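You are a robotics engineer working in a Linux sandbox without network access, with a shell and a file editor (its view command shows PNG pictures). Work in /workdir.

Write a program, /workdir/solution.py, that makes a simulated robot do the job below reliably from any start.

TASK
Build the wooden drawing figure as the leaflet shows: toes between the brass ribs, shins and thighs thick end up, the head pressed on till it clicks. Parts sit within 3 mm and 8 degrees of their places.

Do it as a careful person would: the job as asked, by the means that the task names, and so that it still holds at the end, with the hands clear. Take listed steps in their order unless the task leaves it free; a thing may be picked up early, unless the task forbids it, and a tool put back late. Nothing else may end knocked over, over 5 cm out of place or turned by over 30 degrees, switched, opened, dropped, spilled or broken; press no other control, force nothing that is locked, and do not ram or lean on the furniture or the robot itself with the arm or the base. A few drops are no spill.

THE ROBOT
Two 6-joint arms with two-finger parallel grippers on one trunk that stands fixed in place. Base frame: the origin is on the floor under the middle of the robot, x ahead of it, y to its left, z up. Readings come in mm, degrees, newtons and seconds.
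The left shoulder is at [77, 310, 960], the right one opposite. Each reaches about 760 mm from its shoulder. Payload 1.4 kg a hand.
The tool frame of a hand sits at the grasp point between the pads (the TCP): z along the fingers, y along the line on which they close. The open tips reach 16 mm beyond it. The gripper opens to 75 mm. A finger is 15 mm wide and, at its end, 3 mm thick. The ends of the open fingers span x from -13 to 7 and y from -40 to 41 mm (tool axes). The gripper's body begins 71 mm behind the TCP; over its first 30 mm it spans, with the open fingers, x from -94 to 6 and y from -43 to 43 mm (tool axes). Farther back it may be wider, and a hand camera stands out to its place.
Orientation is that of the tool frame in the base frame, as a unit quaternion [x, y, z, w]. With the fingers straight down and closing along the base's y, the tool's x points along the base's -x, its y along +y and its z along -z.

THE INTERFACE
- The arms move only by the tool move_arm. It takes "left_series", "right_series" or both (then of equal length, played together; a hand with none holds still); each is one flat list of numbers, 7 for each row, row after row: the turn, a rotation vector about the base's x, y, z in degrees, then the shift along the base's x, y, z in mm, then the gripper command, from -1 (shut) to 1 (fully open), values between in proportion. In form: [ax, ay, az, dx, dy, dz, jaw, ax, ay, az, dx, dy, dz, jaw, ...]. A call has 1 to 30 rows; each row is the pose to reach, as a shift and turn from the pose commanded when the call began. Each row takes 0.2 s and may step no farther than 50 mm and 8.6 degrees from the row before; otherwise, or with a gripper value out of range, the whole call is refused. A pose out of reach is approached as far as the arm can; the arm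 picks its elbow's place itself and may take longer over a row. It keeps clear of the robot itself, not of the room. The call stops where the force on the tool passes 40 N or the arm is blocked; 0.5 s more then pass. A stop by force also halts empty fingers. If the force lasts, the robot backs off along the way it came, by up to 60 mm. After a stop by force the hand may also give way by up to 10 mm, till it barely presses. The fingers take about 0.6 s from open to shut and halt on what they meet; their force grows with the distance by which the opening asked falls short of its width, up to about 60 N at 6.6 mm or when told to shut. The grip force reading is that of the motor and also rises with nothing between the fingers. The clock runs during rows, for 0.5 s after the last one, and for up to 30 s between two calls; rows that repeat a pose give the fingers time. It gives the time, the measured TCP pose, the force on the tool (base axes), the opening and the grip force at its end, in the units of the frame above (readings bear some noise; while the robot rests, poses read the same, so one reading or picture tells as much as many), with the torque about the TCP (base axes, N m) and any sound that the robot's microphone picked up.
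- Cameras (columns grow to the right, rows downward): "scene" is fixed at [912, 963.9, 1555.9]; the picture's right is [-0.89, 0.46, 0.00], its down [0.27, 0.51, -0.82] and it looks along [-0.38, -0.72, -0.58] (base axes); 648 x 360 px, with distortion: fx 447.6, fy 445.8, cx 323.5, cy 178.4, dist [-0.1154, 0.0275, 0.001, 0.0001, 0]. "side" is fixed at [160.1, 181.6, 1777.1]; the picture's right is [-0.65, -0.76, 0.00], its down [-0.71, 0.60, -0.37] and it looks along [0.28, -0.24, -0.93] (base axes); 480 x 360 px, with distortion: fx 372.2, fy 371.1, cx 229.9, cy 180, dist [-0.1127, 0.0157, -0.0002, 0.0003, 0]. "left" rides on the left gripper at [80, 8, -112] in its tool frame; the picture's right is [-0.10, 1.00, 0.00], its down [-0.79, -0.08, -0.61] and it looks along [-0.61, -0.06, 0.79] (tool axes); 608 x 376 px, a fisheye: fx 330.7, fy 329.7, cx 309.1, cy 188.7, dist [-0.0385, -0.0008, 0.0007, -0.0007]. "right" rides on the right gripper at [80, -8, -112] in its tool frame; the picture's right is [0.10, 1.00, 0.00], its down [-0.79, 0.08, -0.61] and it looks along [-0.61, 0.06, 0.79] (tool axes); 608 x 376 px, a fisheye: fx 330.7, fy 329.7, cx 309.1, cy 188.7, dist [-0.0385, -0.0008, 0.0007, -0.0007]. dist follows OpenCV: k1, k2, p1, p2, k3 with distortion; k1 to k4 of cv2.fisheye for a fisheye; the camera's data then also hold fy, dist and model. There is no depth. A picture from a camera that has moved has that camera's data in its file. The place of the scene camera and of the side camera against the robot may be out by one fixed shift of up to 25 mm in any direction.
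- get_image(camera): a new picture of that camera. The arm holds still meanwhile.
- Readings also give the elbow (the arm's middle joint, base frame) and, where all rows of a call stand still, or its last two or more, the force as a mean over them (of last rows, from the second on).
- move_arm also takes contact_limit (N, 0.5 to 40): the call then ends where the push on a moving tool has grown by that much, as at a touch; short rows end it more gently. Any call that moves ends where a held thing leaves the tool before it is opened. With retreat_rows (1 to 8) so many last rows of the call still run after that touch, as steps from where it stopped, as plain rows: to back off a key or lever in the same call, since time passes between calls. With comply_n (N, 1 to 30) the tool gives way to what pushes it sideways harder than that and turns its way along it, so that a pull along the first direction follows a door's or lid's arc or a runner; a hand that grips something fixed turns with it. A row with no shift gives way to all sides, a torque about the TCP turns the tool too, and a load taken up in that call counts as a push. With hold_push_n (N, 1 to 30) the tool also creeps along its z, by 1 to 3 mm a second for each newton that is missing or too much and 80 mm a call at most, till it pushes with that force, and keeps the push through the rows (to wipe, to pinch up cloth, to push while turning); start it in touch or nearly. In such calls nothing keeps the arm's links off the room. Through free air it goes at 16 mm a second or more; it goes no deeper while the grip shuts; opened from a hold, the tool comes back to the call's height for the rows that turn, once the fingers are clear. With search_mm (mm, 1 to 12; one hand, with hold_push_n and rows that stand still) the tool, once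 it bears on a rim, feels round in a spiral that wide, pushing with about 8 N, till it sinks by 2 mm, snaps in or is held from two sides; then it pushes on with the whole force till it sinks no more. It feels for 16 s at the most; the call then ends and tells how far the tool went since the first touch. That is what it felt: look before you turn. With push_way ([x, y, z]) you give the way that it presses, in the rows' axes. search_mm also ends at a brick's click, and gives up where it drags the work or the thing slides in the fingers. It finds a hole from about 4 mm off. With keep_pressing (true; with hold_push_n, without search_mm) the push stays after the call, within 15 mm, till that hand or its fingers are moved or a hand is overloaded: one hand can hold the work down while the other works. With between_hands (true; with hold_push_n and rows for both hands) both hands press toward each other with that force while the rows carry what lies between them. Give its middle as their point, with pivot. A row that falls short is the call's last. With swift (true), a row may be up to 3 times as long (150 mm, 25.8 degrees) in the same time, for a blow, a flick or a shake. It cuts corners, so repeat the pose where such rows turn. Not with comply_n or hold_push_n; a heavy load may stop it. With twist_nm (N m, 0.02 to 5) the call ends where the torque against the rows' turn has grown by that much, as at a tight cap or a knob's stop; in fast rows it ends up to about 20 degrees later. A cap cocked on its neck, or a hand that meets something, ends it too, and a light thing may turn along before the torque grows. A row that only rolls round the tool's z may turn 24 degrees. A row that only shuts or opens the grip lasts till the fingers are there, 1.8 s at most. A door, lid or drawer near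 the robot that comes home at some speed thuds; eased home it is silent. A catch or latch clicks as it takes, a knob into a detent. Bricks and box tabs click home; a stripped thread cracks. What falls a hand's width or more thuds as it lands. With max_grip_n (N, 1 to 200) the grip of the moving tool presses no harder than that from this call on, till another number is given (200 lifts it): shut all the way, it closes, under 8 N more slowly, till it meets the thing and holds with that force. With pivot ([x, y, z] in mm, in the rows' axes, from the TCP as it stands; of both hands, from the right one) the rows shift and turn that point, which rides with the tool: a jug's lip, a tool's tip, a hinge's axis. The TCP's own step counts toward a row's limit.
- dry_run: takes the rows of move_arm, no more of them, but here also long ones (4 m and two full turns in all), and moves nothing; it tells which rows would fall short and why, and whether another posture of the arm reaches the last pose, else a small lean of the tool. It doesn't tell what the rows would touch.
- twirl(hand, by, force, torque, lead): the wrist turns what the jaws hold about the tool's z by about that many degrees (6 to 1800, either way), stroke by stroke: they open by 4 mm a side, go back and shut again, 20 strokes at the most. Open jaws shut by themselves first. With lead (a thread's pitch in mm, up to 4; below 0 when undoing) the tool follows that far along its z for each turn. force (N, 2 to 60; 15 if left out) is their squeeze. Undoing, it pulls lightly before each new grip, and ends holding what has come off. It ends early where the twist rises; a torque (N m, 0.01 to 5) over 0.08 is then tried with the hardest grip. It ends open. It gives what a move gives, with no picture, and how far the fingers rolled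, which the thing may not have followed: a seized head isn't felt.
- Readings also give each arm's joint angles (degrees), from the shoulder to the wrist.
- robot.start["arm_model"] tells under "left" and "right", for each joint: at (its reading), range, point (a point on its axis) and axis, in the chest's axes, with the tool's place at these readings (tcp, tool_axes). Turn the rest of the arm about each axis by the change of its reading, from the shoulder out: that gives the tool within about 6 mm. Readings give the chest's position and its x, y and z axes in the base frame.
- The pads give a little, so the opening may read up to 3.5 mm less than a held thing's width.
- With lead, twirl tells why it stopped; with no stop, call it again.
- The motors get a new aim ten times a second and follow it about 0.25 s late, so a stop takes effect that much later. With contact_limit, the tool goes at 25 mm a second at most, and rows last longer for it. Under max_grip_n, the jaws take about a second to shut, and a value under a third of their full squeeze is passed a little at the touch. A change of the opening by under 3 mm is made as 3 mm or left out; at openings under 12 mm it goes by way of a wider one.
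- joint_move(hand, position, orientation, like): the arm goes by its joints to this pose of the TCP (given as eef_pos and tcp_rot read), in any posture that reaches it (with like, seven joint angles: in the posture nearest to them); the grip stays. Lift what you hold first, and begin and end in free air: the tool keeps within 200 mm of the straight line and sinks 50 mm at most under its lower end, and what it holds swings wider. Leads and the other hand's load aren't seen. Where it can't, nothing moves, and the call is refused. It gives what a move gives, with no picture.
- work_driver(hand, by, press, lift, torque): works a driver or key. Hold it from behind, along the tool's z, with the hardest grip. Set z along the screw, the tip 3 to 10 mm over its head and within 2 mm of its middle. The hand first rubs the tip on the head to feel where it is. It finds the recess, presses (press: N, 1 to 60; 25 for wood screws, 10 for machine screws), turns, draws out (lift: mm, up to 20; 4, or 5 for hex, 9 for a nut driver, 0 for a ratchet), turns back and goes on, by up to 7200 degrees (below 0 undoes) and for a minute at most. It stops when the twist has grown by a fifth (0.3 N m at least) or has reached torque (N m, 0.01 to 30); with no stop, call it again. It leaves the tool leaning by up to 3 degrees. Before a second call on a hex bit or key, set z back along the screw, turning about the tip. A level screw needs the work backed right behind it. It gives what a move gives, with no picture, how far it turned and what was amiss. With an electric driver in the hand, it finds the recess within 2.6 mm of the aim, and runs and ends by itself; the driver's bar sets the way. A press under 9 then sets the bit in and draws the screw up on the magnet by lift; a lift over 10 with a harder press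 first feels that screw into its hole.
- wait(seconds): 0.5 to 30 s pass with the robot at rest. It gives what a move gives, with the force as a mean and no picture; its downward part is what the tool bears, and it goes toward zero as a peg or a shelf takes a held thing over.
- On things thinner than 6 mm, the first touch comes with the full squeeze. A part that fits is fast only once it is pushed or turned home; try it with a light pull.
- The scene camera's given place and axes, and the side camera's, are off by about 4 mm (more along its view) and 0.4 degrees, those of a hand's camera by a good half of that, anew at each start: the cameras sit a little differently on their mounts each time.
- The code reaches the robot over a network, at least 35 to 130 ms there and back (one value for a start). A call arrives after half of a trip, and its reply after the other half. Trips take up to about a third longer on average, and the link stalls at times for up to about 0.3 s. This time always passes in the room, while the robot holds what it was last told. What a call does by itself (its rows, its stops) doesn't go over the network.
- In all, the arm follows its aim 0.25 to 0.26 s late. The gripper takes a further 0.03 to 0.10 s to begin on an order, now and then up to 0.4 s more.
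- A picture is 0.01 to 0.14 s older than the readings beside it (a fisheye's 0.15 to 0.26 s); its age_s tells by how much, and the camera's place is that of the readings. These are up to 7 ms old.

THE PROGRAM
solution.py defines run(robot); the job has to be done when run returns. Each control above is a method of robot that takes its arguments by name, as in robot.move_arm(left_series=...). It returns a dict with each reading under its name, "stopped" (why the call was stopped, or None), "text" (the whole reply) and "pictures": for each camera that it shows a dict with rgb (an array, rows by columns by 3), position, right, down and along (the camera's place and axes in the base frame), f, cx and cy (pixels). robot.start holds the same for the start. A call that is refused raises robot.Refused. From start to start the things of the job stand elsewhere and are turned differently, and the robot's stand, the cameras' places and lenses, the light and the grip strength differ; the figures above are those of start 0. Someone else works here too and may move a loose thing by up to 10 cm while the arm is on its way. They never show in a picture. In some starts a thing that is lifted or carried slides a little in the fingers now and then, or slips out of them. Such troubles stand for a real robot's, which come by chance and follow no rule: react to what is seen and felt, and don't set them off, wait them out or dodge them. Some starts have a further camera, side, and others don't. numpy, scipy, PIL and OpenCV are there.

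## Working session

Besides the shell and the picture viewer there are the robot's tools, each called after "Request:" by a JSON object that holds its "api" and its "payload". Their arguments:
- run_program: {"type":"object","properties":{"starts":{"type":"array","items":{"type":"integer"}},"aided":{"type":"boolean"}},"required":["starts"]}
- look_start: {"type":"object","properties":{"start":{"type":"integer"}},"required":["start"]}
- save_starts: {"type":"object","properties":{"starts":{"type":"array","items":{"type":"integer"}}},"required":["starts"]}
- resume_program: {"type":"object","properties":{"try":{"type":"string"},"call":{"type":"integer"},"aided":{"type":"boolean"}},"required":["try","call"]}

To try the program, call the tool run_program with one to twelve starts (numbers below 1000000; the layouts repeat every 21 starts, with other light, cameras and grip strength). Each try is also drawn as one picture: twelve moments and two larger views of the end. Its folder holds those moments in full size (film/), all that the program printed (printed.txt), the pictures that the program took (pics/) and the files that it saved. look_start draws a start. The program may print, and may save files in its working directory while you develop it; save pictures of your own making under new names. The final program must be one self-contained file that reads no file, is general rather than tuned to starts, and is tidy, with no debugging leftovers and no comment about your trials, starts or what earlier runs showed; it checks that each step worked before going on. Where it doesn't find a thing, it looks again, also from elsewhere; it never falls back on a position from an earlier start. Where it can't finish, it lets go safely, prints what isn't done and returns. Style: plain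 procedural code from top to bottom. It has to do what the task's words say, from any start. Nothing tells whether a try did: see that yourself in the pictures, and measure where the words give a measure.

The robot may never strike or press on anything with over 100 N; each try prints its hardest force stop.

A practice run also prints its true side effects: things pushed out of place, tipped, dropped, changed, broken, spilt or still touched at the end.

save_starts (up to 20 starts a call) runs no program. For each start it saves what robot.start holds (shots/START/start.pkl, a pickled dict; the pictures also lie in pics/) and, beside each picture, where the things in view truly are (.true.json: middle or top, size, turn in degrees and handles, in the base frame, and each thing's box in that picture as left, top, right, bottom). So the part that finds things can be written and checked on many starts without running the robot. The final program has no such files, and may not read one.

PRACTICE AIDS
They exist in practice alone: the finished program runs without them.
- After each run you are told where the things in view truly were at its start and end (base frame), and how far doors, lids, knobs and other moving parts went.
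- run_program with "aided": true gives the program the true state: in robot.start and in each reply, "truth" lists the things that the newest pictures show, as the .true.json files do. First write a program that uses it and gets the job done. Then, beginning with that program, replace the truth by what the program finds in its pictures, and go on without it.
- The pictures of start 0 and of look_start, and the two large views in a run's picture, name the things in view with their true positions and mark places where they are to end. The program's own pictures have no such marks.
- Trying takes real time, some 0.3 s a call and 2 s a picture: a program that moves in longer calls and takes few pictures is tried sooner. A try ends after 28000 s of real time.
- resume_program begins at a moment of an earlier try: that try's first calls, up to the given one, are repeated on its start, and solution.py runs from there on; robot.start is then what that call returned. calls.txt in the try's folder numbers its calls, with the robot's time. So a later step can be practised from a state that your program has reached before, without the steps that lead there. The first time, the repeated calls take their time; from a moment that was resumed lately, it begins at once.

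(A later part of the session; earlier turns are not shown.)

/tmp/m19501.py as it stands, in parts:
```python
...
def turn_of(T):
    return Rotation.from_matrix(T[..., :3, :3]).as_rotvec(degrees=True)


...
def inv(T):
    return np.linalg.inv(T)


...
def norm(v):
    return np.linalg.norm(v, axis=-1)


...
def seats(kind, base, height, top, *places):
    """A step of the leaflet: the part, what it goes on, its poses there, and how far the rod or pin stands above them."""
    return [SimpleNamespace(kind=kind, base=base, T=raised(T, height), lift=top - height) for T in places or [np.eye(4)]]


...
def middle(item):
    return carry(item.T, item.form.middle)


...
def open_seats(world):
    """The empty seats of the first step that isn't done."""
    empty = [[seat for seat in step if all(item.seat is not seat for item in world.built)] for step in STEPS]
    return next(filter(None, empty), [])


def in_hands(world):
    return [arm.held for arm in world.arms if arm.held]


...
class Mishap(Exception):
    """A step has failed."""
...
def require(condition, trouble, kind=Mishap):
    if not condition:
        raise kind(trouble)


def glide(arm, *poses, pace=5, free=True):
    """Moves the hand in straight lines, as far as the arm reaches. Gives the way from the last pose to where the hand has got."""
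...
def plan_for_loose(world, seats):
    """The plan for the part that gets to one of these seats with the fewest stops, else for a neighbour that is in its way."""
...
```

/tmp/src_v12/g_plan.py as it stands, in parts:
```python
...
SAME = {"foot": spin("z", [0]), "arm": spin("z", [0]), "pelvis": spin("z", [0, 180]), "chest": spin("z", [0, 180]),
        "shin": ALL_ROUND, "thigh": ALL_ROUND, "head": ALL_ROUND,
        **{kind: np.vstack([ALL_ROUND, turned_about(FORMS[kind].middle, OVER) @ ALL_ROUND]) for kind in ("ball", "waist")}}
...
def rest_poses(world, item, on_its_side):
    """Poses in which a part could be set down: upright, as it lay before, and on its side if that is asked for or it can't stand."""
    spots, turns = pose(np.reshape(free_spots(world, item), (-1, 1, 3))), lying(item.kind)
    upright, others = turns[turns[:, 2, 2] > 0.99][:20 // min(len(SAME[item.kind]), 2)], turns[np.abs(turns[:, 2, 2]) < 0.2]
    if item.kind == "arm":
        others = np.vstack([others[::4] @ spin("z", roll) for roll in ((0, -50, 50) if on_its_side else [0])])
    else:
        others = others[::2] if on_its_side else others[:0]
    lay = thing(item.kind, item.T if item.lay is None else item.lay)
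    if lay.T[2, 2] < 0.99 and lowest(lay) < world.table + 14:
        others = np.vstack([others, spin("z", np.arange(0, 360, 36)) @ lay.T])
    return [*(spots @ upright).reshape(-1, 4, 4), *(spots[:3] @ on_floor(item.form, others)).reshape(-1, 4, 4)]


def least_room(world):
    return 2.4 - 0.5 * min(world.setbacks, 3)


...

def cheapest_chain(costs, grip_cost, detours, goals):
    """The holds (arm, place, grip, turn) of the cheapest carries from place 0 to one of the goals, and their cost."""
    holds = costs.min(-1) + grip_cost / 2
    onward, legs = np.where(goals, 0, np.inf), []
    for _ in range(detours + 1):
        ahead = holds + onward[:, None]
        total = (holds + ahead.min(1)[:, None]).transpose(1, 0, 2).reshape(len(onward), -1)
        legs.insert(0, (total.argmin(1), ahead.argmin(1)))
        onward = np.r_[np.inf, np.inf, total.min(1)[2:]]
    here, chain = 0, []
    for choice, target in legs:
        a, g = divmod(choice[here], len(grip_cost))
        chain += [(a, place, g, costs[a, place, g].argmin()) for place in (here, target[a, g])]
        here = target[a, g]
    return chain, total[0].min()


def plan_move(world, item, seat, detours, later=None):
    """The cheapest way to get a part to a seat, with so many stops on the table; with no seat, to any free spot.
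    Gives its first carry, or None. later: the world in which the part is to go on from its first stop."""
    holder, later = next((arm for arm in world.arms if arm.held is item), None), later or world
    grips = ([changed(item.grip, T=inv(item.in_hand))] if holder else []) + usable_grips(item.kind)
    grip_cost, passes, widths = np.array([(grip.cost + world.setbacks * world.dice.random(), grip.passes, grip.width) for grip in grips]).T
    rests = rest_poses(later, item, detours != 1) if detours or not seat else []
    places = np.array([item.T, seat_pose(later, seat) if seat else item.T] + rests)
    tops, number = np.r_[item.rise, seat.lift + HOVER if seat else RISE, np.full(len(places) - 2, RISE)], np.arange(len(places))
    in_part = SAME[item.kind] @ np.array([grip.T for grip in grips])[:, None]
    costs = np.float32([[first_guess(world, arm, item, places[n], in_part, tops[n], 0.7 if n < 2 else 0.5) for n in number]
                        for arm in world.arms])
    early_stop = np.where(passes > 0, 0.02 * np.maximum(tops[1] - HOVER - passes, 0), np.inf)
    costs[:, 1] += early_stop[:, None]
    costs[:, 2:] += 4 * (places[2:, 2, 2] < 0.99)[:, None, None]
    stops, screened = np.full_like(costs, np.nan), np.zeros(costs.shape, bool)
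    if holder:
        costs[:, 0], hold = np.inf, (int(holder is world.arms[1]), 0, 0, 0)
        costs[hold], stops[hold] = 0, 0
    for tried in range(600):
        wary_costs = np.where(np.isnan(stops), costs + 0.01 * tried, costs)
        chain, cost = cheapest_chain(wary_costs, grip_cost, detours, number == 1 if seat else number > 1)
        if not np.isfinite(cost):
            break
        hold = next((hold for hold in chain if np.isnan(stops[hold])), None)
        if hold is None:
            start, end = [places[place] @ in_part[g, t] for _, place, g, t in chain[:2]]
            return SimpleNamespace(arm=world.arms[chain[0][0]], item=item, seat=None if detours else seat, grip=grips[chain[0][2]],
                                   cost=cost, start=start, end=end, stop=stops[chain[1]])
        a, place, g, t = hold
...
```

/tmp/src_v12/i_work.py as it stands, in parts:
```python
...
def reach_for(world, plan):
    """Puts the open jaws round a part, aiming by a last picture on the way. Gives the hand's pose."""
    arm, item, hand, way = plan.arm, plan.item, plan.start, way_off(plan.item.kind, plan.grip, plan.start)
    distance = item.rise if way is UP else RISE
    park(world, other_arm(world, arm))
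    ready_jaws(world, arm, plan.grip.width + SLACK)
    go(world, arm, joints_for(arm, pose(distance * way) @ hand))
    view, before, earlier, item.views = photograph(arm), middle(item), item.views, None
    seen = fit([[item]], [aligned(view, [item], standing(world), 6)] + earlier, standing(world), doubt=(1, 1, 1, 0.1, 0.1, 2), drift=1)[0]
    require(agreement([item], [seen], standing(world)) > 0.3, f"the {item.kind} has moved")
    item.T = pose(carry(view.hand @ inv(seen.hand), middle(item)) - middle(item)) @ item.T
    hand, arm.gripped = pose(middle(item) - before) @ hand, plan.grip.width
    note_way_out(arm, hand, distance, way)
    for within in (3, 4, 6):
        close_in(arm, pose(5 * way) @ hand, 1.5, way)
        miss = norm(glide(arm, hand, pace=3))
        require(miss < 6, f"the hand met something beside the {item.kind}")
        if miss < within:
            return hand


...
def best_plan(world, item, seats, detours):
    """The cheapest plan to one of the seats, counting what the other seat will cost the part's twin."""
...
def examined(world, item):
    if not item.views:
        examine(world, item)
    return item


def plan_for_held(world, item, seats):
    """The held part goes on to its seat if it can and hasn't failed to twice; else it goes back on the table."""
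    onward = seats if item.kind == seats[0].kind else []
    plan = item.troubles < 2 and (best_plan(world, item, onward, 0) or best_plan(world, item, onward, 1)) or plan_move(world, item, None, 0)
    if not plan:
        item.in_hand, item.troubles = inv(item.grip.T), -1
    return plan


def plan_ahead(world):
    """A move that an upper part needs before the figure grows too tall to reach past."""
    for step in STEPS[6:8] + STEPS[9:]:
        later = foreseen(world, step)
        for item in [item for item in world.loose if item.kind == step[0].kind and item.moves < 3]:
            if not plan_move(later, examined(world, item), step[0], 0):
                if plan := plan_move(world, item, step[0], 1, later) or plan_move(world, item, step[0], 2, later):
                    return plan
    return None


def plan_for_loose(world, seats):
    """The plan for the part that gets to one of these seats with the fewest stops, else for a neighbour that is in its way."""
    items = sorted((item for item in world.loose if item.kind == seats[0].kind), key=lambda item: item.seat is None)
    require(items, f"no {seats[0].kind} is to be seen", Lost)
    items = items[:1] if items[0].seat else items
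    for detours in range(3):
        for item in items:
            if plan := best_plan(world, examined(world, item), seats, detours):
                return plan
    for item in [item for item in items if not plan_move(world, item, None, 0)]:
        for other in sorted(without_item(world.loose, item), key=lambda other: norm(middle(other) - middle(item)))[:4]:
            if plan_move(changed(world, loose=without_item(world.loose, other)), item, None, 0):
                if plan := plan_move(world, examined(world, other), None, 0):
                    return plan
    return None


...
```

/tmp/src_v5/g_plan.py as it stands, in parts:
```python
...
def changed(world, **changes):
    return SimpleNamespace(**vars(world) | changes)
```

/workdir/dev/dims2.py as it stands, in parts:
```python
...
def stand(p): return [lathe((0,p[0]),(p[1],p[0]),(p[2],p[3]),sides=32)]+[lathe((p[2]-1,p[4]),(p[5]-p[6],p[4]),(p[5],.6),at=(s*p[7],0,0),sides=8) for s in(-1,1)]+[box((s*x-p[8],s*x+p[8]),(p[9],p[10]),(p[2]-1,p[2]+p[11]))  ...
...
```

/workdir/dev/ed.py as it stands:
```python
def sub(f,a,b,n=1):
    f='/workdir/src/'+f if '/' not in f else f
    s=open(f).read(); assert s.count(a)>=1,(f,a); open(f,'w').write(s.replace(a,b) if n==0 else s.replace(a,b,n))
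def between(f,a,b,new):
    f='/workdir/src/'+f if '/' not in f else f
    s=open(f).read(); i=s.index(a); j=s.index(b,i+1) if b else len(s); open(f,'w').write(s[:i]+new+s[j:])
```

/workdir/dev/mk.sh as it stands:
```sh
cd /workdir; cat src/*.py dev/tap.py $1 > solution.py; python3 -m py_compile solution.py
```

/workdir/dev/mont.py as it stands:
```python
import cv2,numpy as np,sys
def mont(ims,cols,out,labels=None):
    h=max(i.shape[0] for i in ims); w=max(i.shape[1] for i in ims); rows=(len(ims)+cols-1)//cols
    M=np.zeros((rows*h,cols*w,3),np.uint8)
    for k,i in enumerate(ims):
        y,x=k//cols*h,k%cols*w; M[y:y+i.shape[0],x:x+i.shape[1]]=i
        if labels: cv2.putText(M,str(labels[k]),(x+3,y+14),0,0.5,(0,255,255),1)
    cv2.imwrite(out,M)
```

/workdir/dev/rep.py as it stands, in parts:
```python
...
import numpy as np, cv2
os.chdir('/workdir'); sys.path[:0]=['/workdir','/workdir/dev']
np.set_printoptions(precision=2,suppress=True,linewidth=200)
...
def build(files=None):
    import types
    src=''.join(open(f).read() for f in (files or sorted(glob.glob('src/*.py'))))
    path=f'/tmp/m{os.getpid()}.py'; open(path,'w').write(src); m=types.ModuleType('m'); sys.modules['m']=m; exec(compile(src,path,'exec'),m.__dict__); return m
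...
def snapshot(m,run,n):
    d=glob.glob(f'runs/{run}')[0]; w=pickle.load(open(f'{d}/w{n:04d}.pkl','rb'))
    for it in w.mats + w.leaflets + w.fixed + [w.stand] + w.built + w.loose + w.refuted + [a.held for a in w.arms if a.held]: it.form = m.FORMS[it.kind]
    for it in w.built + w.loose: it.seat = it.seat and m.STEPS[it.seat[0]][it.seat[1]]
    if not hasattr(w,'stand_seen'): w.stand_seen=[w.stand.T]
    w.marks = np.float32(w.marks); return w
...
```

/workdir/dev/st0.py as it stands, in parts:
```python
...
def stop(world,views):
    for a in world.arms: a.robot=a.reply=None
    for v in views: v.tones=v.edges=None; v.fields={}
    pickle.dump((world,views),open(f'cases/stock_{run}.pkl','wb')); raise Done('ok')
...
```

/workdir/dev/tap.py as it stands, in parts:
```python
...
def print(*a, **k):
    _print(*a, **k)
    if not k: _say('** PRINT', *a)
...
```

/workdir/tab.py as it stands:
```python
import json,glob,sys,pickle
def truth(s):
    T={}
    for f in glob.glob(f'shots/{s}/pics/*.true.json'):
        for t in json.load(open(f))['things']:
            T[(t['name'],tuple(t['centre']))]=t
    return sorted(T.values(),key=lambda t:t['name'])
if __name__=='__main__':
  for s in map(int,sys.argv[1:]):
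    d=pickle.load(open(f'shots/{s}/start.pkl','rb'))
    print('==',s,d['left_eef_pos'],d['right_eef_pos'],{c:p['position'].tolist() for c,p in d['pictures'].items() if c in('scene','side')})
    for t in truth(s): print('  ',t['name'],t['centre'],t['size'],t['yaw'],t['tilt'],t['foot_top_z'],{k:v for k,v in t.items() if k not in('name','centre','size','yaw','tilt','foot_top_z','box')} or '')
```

```bash
cd /workdir; cp -r src /tmp/src_v12b; cat > /tmp/e1.py <<'EOF'
import sys; sys.path[:0]=['/workdir/dev']
from ed import *
sub('g_plan.py','''    """Poses in which a part could be set down: upright, as it lay before, and on its side if that is asked for or it can't stand."""''',
'''    """Poses in which a part could be set down: upright, as it lay before, and on its side if that is asked for; an arm flat or on edge."""''')
sub('g_plan.py','''for roll in ((0, -50, 50) if on_its_side else [0])])''','''for roll in (0, -50, 50)])''')
sub('g_plan.py','''def least_room(world):''','''def end_places(item, places):
    """For each place, the one that a part ends in once it is let go there: an arm on edge falls flat."""
    steady = (np.abs(places[:, 2, 1]) > 0.95) | (item.kind != "arm")
    apart = norm(places[:, None, :3, 3] - places[:, :3, 3]) + 5 * norm(turn_of(places[:, None] @ inv(places)))
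    return np.where(steady, apart, np.inf).argmin(1)


def least_room(world):''')
sub('g_plan.py','def cheapest_chain(costs, grip_cost, detours, goals):','def cheapest_chain(costs, grip_cost, detours, goals, ends):')
sub('g_plan.py','total.min(1)[2:]]','total.min(1)[ends[2:]]]')
sub('g_plan.py','        here = target[a, g]\n','        here = ends[target[a, g]]\n')
sub('g_plan.py','''    in_part = SAME[item.kind] @ np.array([grip.T for grip in grips])[:, None]
''','''    in_part, ends = SAME[item.kind] @ np.array([grip.T for grip in grips])[:, None], end_places(item, places)
''')
sub('g_plan.py','''    costs[:, 2:] += 4 * (places[2:, 2, 2] < 0.99)[:, None, None]''','''    costs[:, 2:] += (4 * (places[:, 2, 2] < 0.99) + 4 * (ends != number))[2:, None, None]''')
sub('g_plan.py','number == 1 if seat else number > 1)','number == 1 if seat else number > 1, ends)')
between('i_work.py','def plan_for_held','def plan_ahead','''def stages(world, kind):
    """The worlds to plan in and the numbers of stops, in the order of trying. An arm is hard to take from the table,
    so it rather passes close by things than makes a stop."""
    return [(world, 0)] + [(changed(world, setbacks=world.setbacks + 2), 0)] * (kind == "arm") + [(world, 1), (world, 2)]


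def plan_for_held(world, item, seats):
    """The held part goes on to its seat if it can and hasn't failed to twice; else it goes back on the table."""
    for scene, detours in stages(world, item.kind)[:-1]:
        if item.kind == seats[0].kind and item.troubles < 2 + 2 * detours and (plan := best_plan(scene, item, seats, detours)):
            return plan
    if not (plan := plan_move(world, item, None, 0)):
        item.in_hand, item.troubles = inv(item.grip.T), -1
    return plan


''')
sub('i_work.py','''    for detours in range(3):
        for item in items:
            if plan := best_plan(world, examined(world, item), seats, detours):
                return plan
''','''    for scene, detours in stages(world, seats[0].kind):
        for item in items:
            if plan := best_plan(scene, examined(world, item), seats, detours):
                return plan
''')
sub('i_work.py','''        miss = norm(glide(arm, hand, pace=3))
        require(miss < 6, f"the hand met something beside the {item.kind}")
        if miss < within:
            return hand
''','''        miss = glide(arm, hand, pace=3)
        if norm(miss) < within:
            return hand
        if miss @ way > 5.5 or norm(miss) > 12:
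            break
    raise Mishap(f"the hand met something beside the {item.kind}")
''')
EOF
python3 /tmp/e1.py; awk 'length>140{print FILENAME": "FNR}' src/*.py; cat dev/rep.py; cat dev/tap.py
```

```text
import sys,pickle,os,glob,json,time,importlib
import numpy as np, cv2
os.chdir('/workdir'); sys.path[:0]=['/workdir','/workdir/dev']
np.set_printoptions(precision=2,suppress=True,linewidth=200)
from mont import mont
from tab import truth
def build(files=None):
    import types
    src=''.join(open(f).read() for f in (files or sorted(glob.glob('src/*.py'))))
    path=f'/tmp/m{os.getpid()}.py'; open(path,'w').write(src); m=types.ModuleType('m'); sys.modules['m']=m; exec(compile(src,path,'exec'),m.__dict__); return m
class Done(BaseException): pass
class Replay:
    class Refused(Exception): pass
    def __init__(s,run):
        s.dir=glob.glob(f'runs/{run}')[0]; s.log=pickle.load(open(s.dir+'/log.pkl','rb')); s.start=s.log[0][2]; s.i=0
        s.pics=sorted([f for f in glob.glob(s.dir+'/pics/*.png') if not os.path.basename(f).startswith('000')],key=lambda f:int(os.path.basename(f).split('_')[0])); s.np=0
    def __getattr__(s,name):
        if name.startswith('__'): raise AttributeError
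        def call(**k):
            s.i+=1
            if s.i>=len(s.log) or s.log[s.i][0]!=name: raise Done(f'{s.i} {name}')
            r=s.log[s.i][2]
            if isinstance(r,str): raise s.Refused(r)
            if name=='get_image':
                c=k['camera']; f=s.pics[s.np]; s.np+=1
                if c not in f: raise Done(f'{s.i} camera')
                r={**r,'pictures':{c:{**r['pictures'][c],'rgb':np.ascontiguousarray(cv2.imread(f)[...,::-1])}}}
            return r
        return call
def overlay(m,v,items,X,half,size=300):
    z=m.unit(X-v.T[:3,3]); x=m.unit(np.cross(z,m.UP)); y=np.cross(z,x); g=np.linspace(-half,half,size)
    im=cv2.remap(np.ascontiguousarray(v.rgb[...,::-1]),m.project(v,X+g[None,:,None]*x+g[:,None,None]*y).astype(np.float32),None,cv2.INTER_CUBIC)
    for form,T in items:
        P=m.outline(form,T,v)[0]; rim=np.ones(len(P)); D=P-v.T[:3,3]; D=D/(D@z)[:,None]*m.norm(X-v.T[:3,3])
        for a,b,r in zip(D@x,D@y,rim):
            if abs(a)<half and abs(b)<half: cv2.circle(im,(int(round((a/half+1)/2*(size-1)*4)),int(round((b/half+1)/2*(size-1)*4))),3,(255,0,255) if r else (255,255,0),-1,cv2.LINE_AA,2)
    return im
def top(m,v,z=730,res=1.,box=(200,900,-650,720)):
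    X,Y=np.meshgrid(np.arange(box[1],box[0],-res),np.arange(box[3],box[2],-res),indexing='ij'); uv=m.project(v,np.dstack([X,Y,np.full_like(X,z)])).astype(np.float32)
    return cv2.remap(np.ascontiguousarray(v.rgb[...,::-1]),uv,None,cv2.INTER_LINEAR),cv2.remap(m.open_pixels(v),uv,None,cv2.INTER_NEAREST)
def load(m,s):
    arms,views,P=pickle.load(open(f'dev/cal{s}.pkl','rb'))
    for v in views: v.tones=m.tones(v.rgb); v.edges=m.edge_field(v.tones); v.free=m.open_pixels(v); v.fields={}; v.known=[]; v.other_hand=[]; v.arm.view=v
    return arms,views,P
KIND={'figure stand':'stand','large waist ball':'waist','small joint ball':'ball','wooden arm':'arm','wooden chest':'chest','wooden foot':'foot','wooden pelvis':'pelvis','wooden shin':'shin','wooden thigh':'thigh'}
def true_things(m,s):
    out=[]
    for t in truth(s):
        k=KIND[t['name']]; f=m.FORMS[k]; T=m.pose(t['centre'])@m.spin('z',t['yaw'])@m.pose(-(f.corners.min(0)+f.corners.max(0))/2); it=m.thing(k,T); it.tilt=t['tilt']; it.c=np.array(t['centre']); it.yaw=t['yaw']; out.append(it)
    return out

def draw(m,v,items,k=1):
    im=cv2.resize(np.ascontiguousarray(v.rgb[...,::-1]),None,fx=k,fy=k,interpolation=cv2.INTER_CUBIC)
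    for it in items:
        for p in m.outline_of([it],v,[])[1]: cv2.circle(im,tuple(int(round(c*4)) for c in (p+.5)*k-.5),2,(255,0,255),-1,cv2.LINE_AA,2)
    return np.ascontiguousarray(im[::-1,::-1])
def box_middle(m,it): return m.carry(it.T,(it.form.corners.min(0)+it.form.corners.max(0))/2)
def loaddet(m,s):
    arms,views,w,C=pickle.load(open(f'dev/det{s}.pkl','rb'))
    for v in views: v.tones=m.tones(v.rgb); v.edges=m.edge_field(v.tones); v.fields={}; v.known=[]; v.other_hand=[]; v.arm.view=v
    for it in C+w.mats+w.leaflets+[w.stand]: it.form=m.FORMS[it.kind]; it.margin=0.3
    TT=[x for x in true_things(m,s)]
    A=[(x.c[:2],box_middle(m,it)[:2]) for it in C for x in TT if x.kind==it.kind and x.kind in('thigh','shin','chest','pelvis','waist') and it.score>15 and m.norm((box_middle(m,it)-x.c)[:2])<40]
    M=cv2.estimateAffinePartial2D(*map(np.array,zip(*A)))[0]
    for x in TT:
        c=np.r_[M@np.r_[x.c[:2],1],x.c[2]-730+w.table]; x.T=m.turned_about(x.c,(0,0,np.degrees(np.arctan2(M[1,0],M[0,0]))),c-x.c)@x.T; x.c0=x.c; x.c=c
    return arms,views,w,C,TT
def offline_world(m,s):
    arms,views,w,C,TT=loaddet(m,s); w.arms=arms; w.stand_seen=[w.stand.T]; w.built=[]; w.loose=[]; w.fixed=[]; w.vacated=[]; w.marks=pickle.load(open(f"dev/marks{s}.pkl","rb"))
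    for k in sorted(set(m.KIT)-{'arm'}): w.loose+=[c for c in C if c.kind==k][:m.KIT.count(k)]
    rack=[c for c in C if c.kind=='rack'][0]; w.fixed=[m.thing('holder',rack.T)]; w.loose+=[m.thing('arm',rack.T@T) for T in m.ON_RACK]
    for it in w.loose:
        x=min(TT,key=lambda x:m.norm(x.c-box_middle(m,it)))
        if x.kind==it.kind and x.tilt in(0,180): it.T=x.T; it.T[2,3]=m.surface(w,it.T[:2,3]) if it.kind!='foot' else it.T[2,3]
        elif it.kind!='arm':
            P=m.carry(it.T,it.form.corners); it.T=m.raised(it.T,(m.surface(w,P)-P[:,2]).max())
    for a in arms: a.read=m.for_side(a,m.HOME); a.held=None
    return w,views

def snapshot(m,run,n):
    d=glob.glob(f'runs/{run}')[0]; w=pickle.load(open(f'{d}/w{n:04d}.pkl','rb'))
    for it in w.mats + w.leaflets + w.fixed + [w.stand] + w.built + w.loose + w.refuted + [a.held for a in w.arms if a.held]: it.form = m.FORMS[it.kind]
    for it in w.built + w.loose: it.seat = it.seat and m.STEPS[it.seat[0]][it.seat[1]]
    if not hasattr(w,'stand_seen'): w.stand_seen=[w.stand.T]
    w.marks = np.float32(w.marks); return w
def views_between(m,run,w,a,b):
    R=Replay(run); out=[]; k=0
    for i,(name,kw,r) in enumerate(R.log):
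        if name=='get_image':
            if a<=i<=b:
                arm=w.arms[kw['camera']=='right']; arm.robot=R; keep=(arm.read,arm.width); R.i,R.np=i-2,k; out.append(m.photograph(arm)); out[-1].call=i; arm.read,arm.width=keep
            k+=1
    return out


import pickle as _pickle, time as _time, traceback as _tb, os as _os
np.set_printoptions(precision=1, suppress=True, linewidth=200)
class _TooLong(Exception): pass
class _Tap:
    def __init__(s, r):
        s.r = r; s.start = r.start; s.Refused = r.Refused; s.log = [('start', {}, s.slim(r.start))]
    def slim(s, r):
        return {**r, 'pictures': {c: {k: v for k, v in p.items() if k != 'rgb'} for c, p in r.get('pictures', {}).items()}}
    def __getattr__(s, name):
        def call(**k):
            if len(s.log) > 2600: raise _TooLong()
            try: r = getattr(s.r, name)(**k)
            except s.Refused as e:
                s.log.append((name, k, str(e))); raise
            s.log.append((name, k, s.slim(r)))
            if name != 'get_image':
                odd = [l for l in ("" if name == "dry_run" else r["text"]).split('\n') if any(w in l.lower() for w in ('sound', 'heard', 'click', 'thud', 'short by', 'stopped', 'left the'))]
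                if r.get("stopped") or odd: _say("   !!", r["stopped"], ' / '.join(odd)[:200])
            return r
        return call
_OUT = open('trace.txt', 'w'); _CPU = {}
def _say(*a): print('%4d' % len(TAP.log), *a, file=_OUT, flush=True)
def _crop(v, items, others, X, half, size=200):
    z = unit(X - v.T[:3, 3]); x = unit(np.cross(z, UP)); y = np.cross(z, x); g = np.linspace(-half, half, size)
    im = cv2.remap(np.ascontiguousarray(v.rgb[..., ::-1]), project(v, X + g[None, :, None] * x + g[:, None, None] * y).astype(np.float32), None, cv2.INTER_CUBIC)
    for it in items:
        D = outline_of([it], v, others)[0] - v.T[:3, 3]; D = D / (D @ z)[:, None] * norm(X - v.T[:3, 3])
        for a, b in zip(D @ x, D @ y):
            if abs(a) < half and abs(b) < half: cv2.circle(im, (int(round((a / half + 1) / 2 * (size - 1) * 4)), int(round((b / half + 1) / 2 * (size - 1) * 4))), 2, (255, 0, 255), -1, cv2.LINE_AA, 2)
    return im
def _wrap(name, after=None, before=None):
    f = globals()[name]
    def g(*a, **k):
        try:
            if before: before(*a, **k)
        except Exception: _say('TAPERR', _tb.format_exc()[-200:])
        t = _time.process_time()
        try: r = f(*a, **k)
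        finally: _CPU[name] = _CPU.get(name, 0) + _time.process_time() - t
        try:
            if after: after(r, *a, **k)
        except Exception: _say('TAPERR', _tb.format_exc()[-200:])
        return r
    globals()[name] = g
def _pitch(T): return np.degrees(np.arccos(np.clip(-T[2, 2], -1, 1))) * (1 if T[2, 0] < 0 else -1)
_agreement = agreement
def _conf(r, group, views, others):
    import sys
    fr = sys._getframe(2); who = fr.f_code.co_name
    if who in ('first_look', '<genexpr>'): return _say('  first', group[0].kind, round(r, 2))
    world = fr.f_locals['world']; item = group[0]
    _say(f'  {who} {item.kind} conf {r:.2f}', item.T[:3, 3], 'tilt %.1f hd %.1f' % (angle(item.T[:3, 2], UP), heading_of(item.T)), [round(100 * _agreement(group, [v], others)) for v in views])
    held = [a.held for a in world.arms if a.held]
    if who != 'fit_figure' or r < 0.35:
        its = group + ([b for b in [world.stand] + world.built if b.kind in ('stand', 'pelvis', 'chest') and b is not item] if who in ('fit_hold', 'find_seated') else [])
        X = middle(item) - (8 * UP if held else 0)
        cv2.imwrite('v%04d_%s_%s.jpg' % (len(TAP.log), who, item.kind), np.hstack([_crop(v, its, others, X, max(item.form.radius * 1.1, 14) + (14 if held else 4)) for v in views]), [1, 92])
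def _slim(world):
    import copy
    memo = {id(a.robot): None for a in world.arms}
    for f in list(FORMS.values()) + list(FINGERS.values()) + [PALM, CAMERA]: memo[id(f)] = None
    for a in world.arms: memo[id(a.reply)] = None
    memo[id(world.marks)] = world.marks.astype(np.float16)
    for st in STEPS:
        for k, se in enumerate(st): memo[id(se)] = (next(n for n, x in enumerate(STEPS) if x is st), k)
    for it in world.loose + world.built + world.refuted + [a.held for a in world.arms if a.held]: memo[id(getattr(it, 'views', 0))] = None
    return copy.deepcopy(world, memo)
def _adv(world, seats, *a):
    _say('== advance', seats[0].kind, len(seats)); _pickle.dump(_slim(world), open('w%04d.pkl' % (len(TAP.log) - 1), 'wb'))
_wrap('agreement', _conf)
_wrap('calibrate', lambda r, *a: _say('  calibration', round(r, 2)))
_RAW = []
def _case(world, item, seat, views):
    _pickle.dump((_slim(world), [(n, k) for n, st in enumerate(STEPS) for k, se in enumerate(st) if se is seat][0], [{k: x for k, x in vars(v).items() if k in ('rgb', 'T', 'hand', 'width', 'f', 'centre', 'dist', 'free')} for v in views]), open('h%04d_%s.pkl' % (len(TAP.log), item.kind), 'wb'))
_wrap('fit_hold', before=_case)
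_wrap('advance', before=_adv)
_wrap('take', before=lambda w, p: _say(f' take {p.item.kind} {p.arm.name} pitch {_pitch(p.start):.0f}>{_pitch(p.end):.0f} w {p.grip.width} stop {p.stop:.0f} cost {p.cost:.1f}', 'seat' if p.seat else 'REST', p.end[:3, 3]),
      after=lambda r, w, p: _say('  width %.1f' % p.arm.width))
_wrap('glide', lambda r, arm, *P, **k: _say('   glide to z %.1f miss' % P[-1][2, 3], r))
def _si(world, p): world._old = p.item.in_hand
_wrap('sight_in', before=_si, after=lambda r, w, p: _say('  in hand', carry(p.item.in_hand, p.item.form.middle) - carry(w._old, p.item.form.middle), turn_of(p.item.in_hand @ inv(w._old)), 'off', r[1] - p.seat.lift * UP, turn_of(p.item.T @ inv(r[0] @ p.item.in_hand))))
_wrap('check_seat', lambda r, w, it: _say('  SEAT' if it.checked else '  NUDGED', it.kind), before=lambda w, it: _pickle.dump(_slim(w), open('w%04d.pkl' % (len(TAP.log) - 1), 'wb')))
_wrap('find_seated', lambda r, w, it: _say('  seated %s h %.1f twist %.1f base %.1f crooked %.2f facing %.1f' % (it.kind, r, twist(w, it), twist(w, base_of(w, it.seat)), crookedness(w, it), facing(w))))
_wrap('plan_nudge', lambda p, w, it: p and _say(f' nudge {it.kind} {p.arm.name} pitch {_pitch(p.start):.0f} cost {p.cost:.1f}', (p.stroke - p.start)[:, :3, 3].tolist() and (p.stroke - p.start)[:, :3, 3].ravel()))
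_wrap('recover', before=lambda w: _say('== recover'))
_wrap('take_stock', lambda r, w, v: _say('  STOCK', len(v), w.stand.T[:3, 3], round(heading_of(w.stand.T)), [(i.kind, *middle(i)[:2].round().astype(int).tolist(), round(getattr(i, 'score', 0))) for i in w.loose]))
_wrap('set_down', before=lambda w, p: _say(' set_down', p.arm.name, p.end[:3, 3]))
_wrap('press_on', before=lambda w, p: _say(f' press {p.arm.name} pitch {_pitch(p.end):.0f}'))
_wrap('thread', before=lambda w, p: _say(f' thread {p.item.kind} {p.arm.name} pitch {_pitch(p.end):.0f} stop {p.stop:.0f}'))
_print = print
def print(*a, **k):
    _print(*a, **k)
    if not k: _say('** PRINT', *a)
for _n in ('route', 'look', 'fit', 'search', 'plan_move', 'first_look', 'photograph'): _wrap(_n)
_run = run
def run(robot):
    global TAP
    TAP = _Tap(robot); t = _time.time()
    try: _run(TAP)
    except Exception: _say(_tb.format_exc()); print(_tb.format_exc()[-300:])
    import resource; _say('mem', resource.getrusage(resource.RUSAGE_SELF).ru_maxrss // 1024)
    _pickle.dump(TAP.log, open('log.pkl', 'wb')); _say('real %.0f cpu %.0f' % (_time.time() - t, _time.process_time()), {k: round(v) for k, v in _CPU.items()})
def _load(robot, path):
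    global WORLD
    WORLD = w = _pickle.load(open(path, 'rb'))
    for it in w.mats + w.leaflets + w.fixed + [w.stand] + w.built + w.loose + [a.held for a in w.arms if a.held]: it.form = FORMS[it.kind]
    for it in w.built + w.loose: it.seat = it.seat and STEPS[it.seat[0]][it.seat[1]]
    w.marks = np.float32(w.marks)
    for it in w.refuted: it.form = FORMS[it.kind]
    for a in w.arms: a.robot = robot; a.reply = robot.start
    return w
```

```bash
cd /workdir; cat > dev/ar2.py <<'EOF'
import sys; sys.path[:0]=['dev']
from rep import *
m=build(); globals().update({k:v for k,v in vars(m).items() if not k.startswith('__')})
m.examined=lambda w,i:i
def show(p): return p and (p.arm.name,round(p.cost,1),p.grip.width,'SEAT' if p.seat else 'rest',p.start[:3,3].round(),p.start[:3,2].round(2),p.end[:3,3].round(),(p.end@inv(p.grip.T))[2,1].round(2))
import re
for run in sys.argv[1:]:
    d=glob.glob('runs/'+run)[0]
    for line in open(d+'/trace.txt'):
        if '== advance arm' in line:
            n=int(line.split()[0])-1
            w=snapshot(m,run,n)
            for i in w.built: i.askew=False
            if in_hands(w): continue
            t=time.time(); p=m.plan_for_loose(w,open_seats(w)); print(run,n,w.setbacks,[(middle(i).round(),i.T[2,1].round(2)) for i in w.loose if i.kind=='arm'],show(p),round(time.time()-t),flush=True)
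            if n>1100 and '72' in run: break
EOF
(python3 dev/ar2.py 045_start72 036_start15 > /tmp/a1.txt 2>&1 &) ; python3 dev/ar2.py 042_start54 042_start57; sleep 20; cat /tmp/a1.txt
```

```text
Traceback (most recent call last):
  File "/workdir/dev/ar2.py", line 15, in <module>
    t=time.time(); p=m.plan_for_loose(w,open_seats(w)); print(run,n,w.setbacks,[(middle(i).round(),i.T[2,1].round(2)) for i in w.loose if i.kind=='arm'],show(p),round(time.time()-t),flush=True)
                     ~~~~~~~~~~~~~~~~^^^^^^^^^^^^^^^^^
  File "/tmp/m19625.py", line 1919, in plan_for_loose
    if plan := best_plan(scene, examined(world, item), seats, detours):
               ~~~~~~~~~^^^^^^^^^^^^^^^^^^^^^^^^^^^^^^^^^^^^^^^^^^^^^^
  File "/tmp/m19625.py", line 1873, in best_plan
    if plan := plan_move(world, item, seat, detours):
               ~~~~~~~~~^^^^^^^^^^^^^^^^^^^^^^^^^^^^
  File "/tmp/m19625.py", line 1354, in plan_move
    in_part, ends = SAME[item.kind] @ np.array([grip.T for grip in grips])[:, None], end_places(item, places)
                                                                                     ~~~~~~~~~~^^^^^^^^^^^^^^
  File "/tmp/m19625.py", line 1283, in end_places
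    apart = norm(places[:, None, :3, 3] - places[:, :3, 3]) + 5 * norm(turn_of(places[:, None] @ inv(places)))
                                                                       ~~~~~~~^^^^^^^^^^^^^^^^^^^^^^^^^^^^^^^
  File "/tmp/m19625.py", line 49, in turn_of
    return Rotation.from_matrix(T[..., :3, :3]).as_rotvec(degrees=True)
           ~~~~~~~~~~~~~~~~~~~~^^^^^^^^^^^^^^^^
  File "scipy/spatial/transform/_rotation.pyx", line 1128, in scipy.spatial.transform._rotation.Rotation.from_matrix
ValueError: Expected `matrix` to have shape (3, 3) or (N, 3, 3), got (2, 2, 3, 3)Traceback (most recent call last):
  File "/workdir/dev/ar2.py", line 15, in <module>
    t=time.time(); p=m.plan_for_loose(w,open_seats(w)); print(run,n,w.setbacks,[(middle(i).round(),i.T[2,1].round(2)) for i in w.loose if i.kind=='arm'],show(p),round(time.time()-t),flush=True)
                     ~~~~~~~~~~~~~~~~^^^^^^^^^^^^^^^^^
  File "/tmp/m19626.py", line 1919, in plan_for_loose
    if plan := best_plan(scene, examined(world, item), seats, detours):
               ~~~~~~~~~^^^^^^^^^^^^^^^^^^^^^^^^^^^^^^^^^^^^^^^^^^^^^^
  File "/tmp/m19626.py", line 1873, in best_plan
    if plan := plan_move(world, item, seat, detours):
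               ~~~~~~~~~^^^^^^^^^^^^^^^^^^^^^^^^^^^^
  File "/tmp/m19626.py", line 1354, in plan_move
    in_part, ends = SAME[item.kind] @ np.array([grip.T for grip in grips])[:, None], end_places(item, places)
                                                                                     ~~~~~~~~~~^^^^^^^^^^^^^^
  File "/tmp/m19626.py", line 1283, in end_places
    apart = norm(places[:, None, :3, 3] - places[:, :3, 3]) + 5 * norm(turn_of(places[:, None] @ inv(places)))
                                                                       ~~~~~~~^^^^^^^^^^^^^^^^^^^^^^^^^^^^^^^
  File "/tmp/m19626.py", line 49, in turn_of
    return Rotation.from_matrix(T[..., :3, :3]).as_rotvec(degrees=True)
           ~~~~~~~~~~~~~~~~~~~~^^^^^^^^^^^^^^^^
  File "scipy/spatial/transform/_rotation.pyx", line 1128, in scipy.spatial.transform._rotation.Rotation.from_matrix
ValueError: Expected `matrix` to have shape (3, 3) or (N, 3, 3), got (2, 2, 3, 3)
```

```bash
cd /workdir; python3 - <<'EOF'
import sys; sys.path[:0]=['/workdir/dev']
from ed import *
sub('g_plan.py','''    apart = norm(places[:, None, :3, 3] - places[:, :3, 3]) + 5 * norm(turn_of(places[:, None] @ inv(places)))
''','''    apart = norm(norm((places[:, None] - places) * (100, 100, 100, 1)))
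''')
EOF
(python3 dev/ar2.py 045_start72 036_start15 > /tmp/a1.txt 2>&1 &) ; python3 dev/ar2.py 042_start54 042_start57; sleep 20; cat /tmp/a1.txt
```

```text
042_start54 871 0 [(array([ 620., -330.,  823.]), np.float64(0.0)), (array([ 619., -261.,  823.]), np.float64(-0.0))] ('right', np.float64(5.5), 12.9, 'SEAT', array([ 615., -345.,  813.]), array([ 0.49,  0.84, -0.22]), array([451., -92., 918.]), np.float64(-0.0)) 11
042_start54 925 0 [(array([ 619., -261.,  823.]), np.float64(-0.0))] ('right', np.float64(7.0), 12.9, 'SEAT', array([ 610., -253.,  813.]), array([ 0.95, -0.22, -0.24]), array([460.,  46., 918.]), np.float64(0.0)) 1
042_start54 959 0 [(array([ 398., -190.,  744.]), np.float64(0.64))] ('left', np.float64(5.2), 16.8, 'SEAT', array([ 377., -171.,  750.]), array([ 0.75, -0.07, -0.66]), array([470.,  44., 956.]), np.float64(0.0)) 1
042_start57 931 0 [(array([ 589., -319.,  824.]), np.float64(-0.01)), (array([ 590., -387.,  823.]), np.float64(0.01))] ('right', np.float64(4.3), 12.9, 'SEAT', array([ 587., -303.,  815.]), array([ 0.26, -0.91, -0.33]), array([420., -60., 919.]), np.float64(-0.0)) 2
042_start57 992 0 [(array([ 590., -387.,  823.]), np.float64(0.01))] ('right', np.float64(10.1), 21.6, 'SEAT', array([ 586., -369.,  867.]), array([ 0.26, -0.47, -0.84]), array([527., -51., 969.]), np.float64(0.0)) 2
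042_start57 1018 0 [(array([ 470., -250.,  741.]), np.float64(-1.0))] ('right', np.float64(5.0), 12.9, 'SEAT', array([ 465., -241.,  751.]), array([ 0.01,  0.31, -0.95]), array([555., -55., 919.]), np.float64(-0.0)) 1
045_start72 893 0 [(array([ 496., -325.,  824.]), np.float64(-0.0)), (array([ 495., -393.,  824.]), np.float64(0.0))] ('right', np.float64(3.8), 12.9, 'SEAT', array([ 496., -317.,  817.]), array([-0.01, -0.56, -0.83]), array([ 469., -164.,  921.]), np.float64(0.0)) 12
045_start72 952 0 [(array([ 495., -393.,  824.]), np.float64(0.0))] ('right', np.float64(2.2), 21.6, 'SEAT', array([ 495., -375.,  859.]), array([-0.01, -0.69, -0.72]), array([454., -63., 960.]), np.float64(0.0)) 1
045_start72 980 0 [(array([384.,  83., 754.]), np.float64(-0.64))] ('left', np.float64(4.8), 12.9, 'SEAT', array([382.,  95., 768.]), array([ 0.49,  0.02, -0.87]), array([450., -26., 919.]), np.float64(-0.0)) 1
045_start72 992 1 [(array([383.,  85., 740.]), np.float64(-0.99))] None 2
045_start72 994 2 [(array([383.,  85., 740.]), np.float64(-0.99))] None 2
045_start72 1013 2 [(array([313., -10., 734.]), np.float64(-1.0))] None 2
045_start72 1053 2 [(array([386.,  87., 737.]), np.float64(-1.0))] None 3
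045_start72 1075 2 [(array([386.,  87., 741.]), np.float64(-1.0))] None 2
045_start72 1096 2 [(array([313., -10., 733.]), np.float64(-1.0))] None 2
045_start72 1125 2 [(array([386.,  86., 741.]), np.float64(-1.0))] None 2
036_start15 990 0 [(array([ 592., -314.,  822.]), np.float64(-0.01)), (array([ 593., -382.,  822.]), np.float64(0.01))] ('right', np.float64(4.4), 12.9, 'SEAT', array([ 590., -298.,  814.]), array([ 0.26, -0.91, -0.33]), array([421., -56., 918.]), np.float64(-0.0)) 2
036_start15 1046 0 [(array([ 593., -382.,  822.]), np.float64(0.01))] ('right', np.float64(9.9), 21.6, 'SEAT', array([ 589., -362.,  865.]), array([ 0.29, -0.55, -0.78]), array([528., -46., 967.]), np.float64(-0.0)) 1
036_start15 1073 0 [(array([ 482., -251.,  740.]), np.float64(-1.0))] ('right', np.float64(4.9), 12.9, 'SEAT', array([ 477., -241.,  750.]), array([-0.  ,  0.31, -0.95]), array([558., -50., 918.]), np.float64(-0.0)) 1
036_start15 1140 1 [(array([ 470., -250.,  740.]), np.float64(-1.0))] ('right', np.float64(5.3), 12.9, 'SEAT', array([ 481., -250.,  749.]), array([ 0.27, -0.16, -0.95]), array([557., -49., 918.]), np.float64(-0.0)) 1
036_start15 1190 2 [(array([482., 134., 739.]), np.float64(-0.97))] ('right', np.float64(10.6), 12.9, 'SEAT', array([471., 139., 749.]), array([ 0.16,  0.24, -0.96]), array([557., -48., 918.]), np.float64(-0.0)) 0
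```

```bash
cd /workdir; cat src/*.py > /tmp/all.py; python3 - <<'EOF'
import ast,re,collections
s=open('/tmp/all.py').read(); t=ast.parse(s)
names=collections.Counter(n.id for n in ast.walk(t) if isinstance(n,ast.Name) and isinstance(n.ctx,ast.Load))
for n in t.body:
    if isinstance(n,(ast.FunctionDef,ast.ClassDef)) and not names[n.name]: print('unused',n.name)
    if isinstance(n,(ast.Import,ast.ImportFrom)):
        for a in n.names:
            if not names[a.asname or a.name]: print('unused import',a.name)
    if isinstance(n,ast.Assign):
        for x in ast.walk(n):
            if isinstance(x,ast.Name) and isinstance(x.ctx,ast.Store) and not names[x.id]: print('unused const',x.id)
for f in ast.walk(t):
    if isinstance(f,ast.FunctionDef):
        loads={n.id for n in ast.walk(f) if isinstance(n,ast.Name) and isinstance(n.ctx,ast.Load)}
        for a in f.args.args:
            if a.arg not in loads: print('unused arg',f.name,a.arg)
        for n in ast.walk(f):
            if isinstance(n,ast.Name) and isinstance(n.ctx,ast.Store) and n.id not in loads and n.id!='_': print('unused var',f.name,n.id)
EOF
head -c 600 /tmp/all.py; sh dev/mk.sh; cp -r src /tmp/src_v13
```

```text
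unused run
from contextlib import suppress
from functools import cache
from itertools import islice, product
from types import SimpleNamespace

import cv2
import numpy as np
from scipy import ndimage, sparse
from scipy.spatial import ConvexHull
from scipy.spatial.transform import Rotation


# ---------------------------------------------------------------- poses (4 x 4, mm and degrees)

UP = np.array([0.0, 0.0, 1.0])


def changed(record, **changes):
    return SimpleNamespace(**vars(record) | changes)


def unit(v):
    return v / (np.linalg.norm(v, axis=-1, keepdims=True) + 1e-12)


def pose(place=(0, 
```

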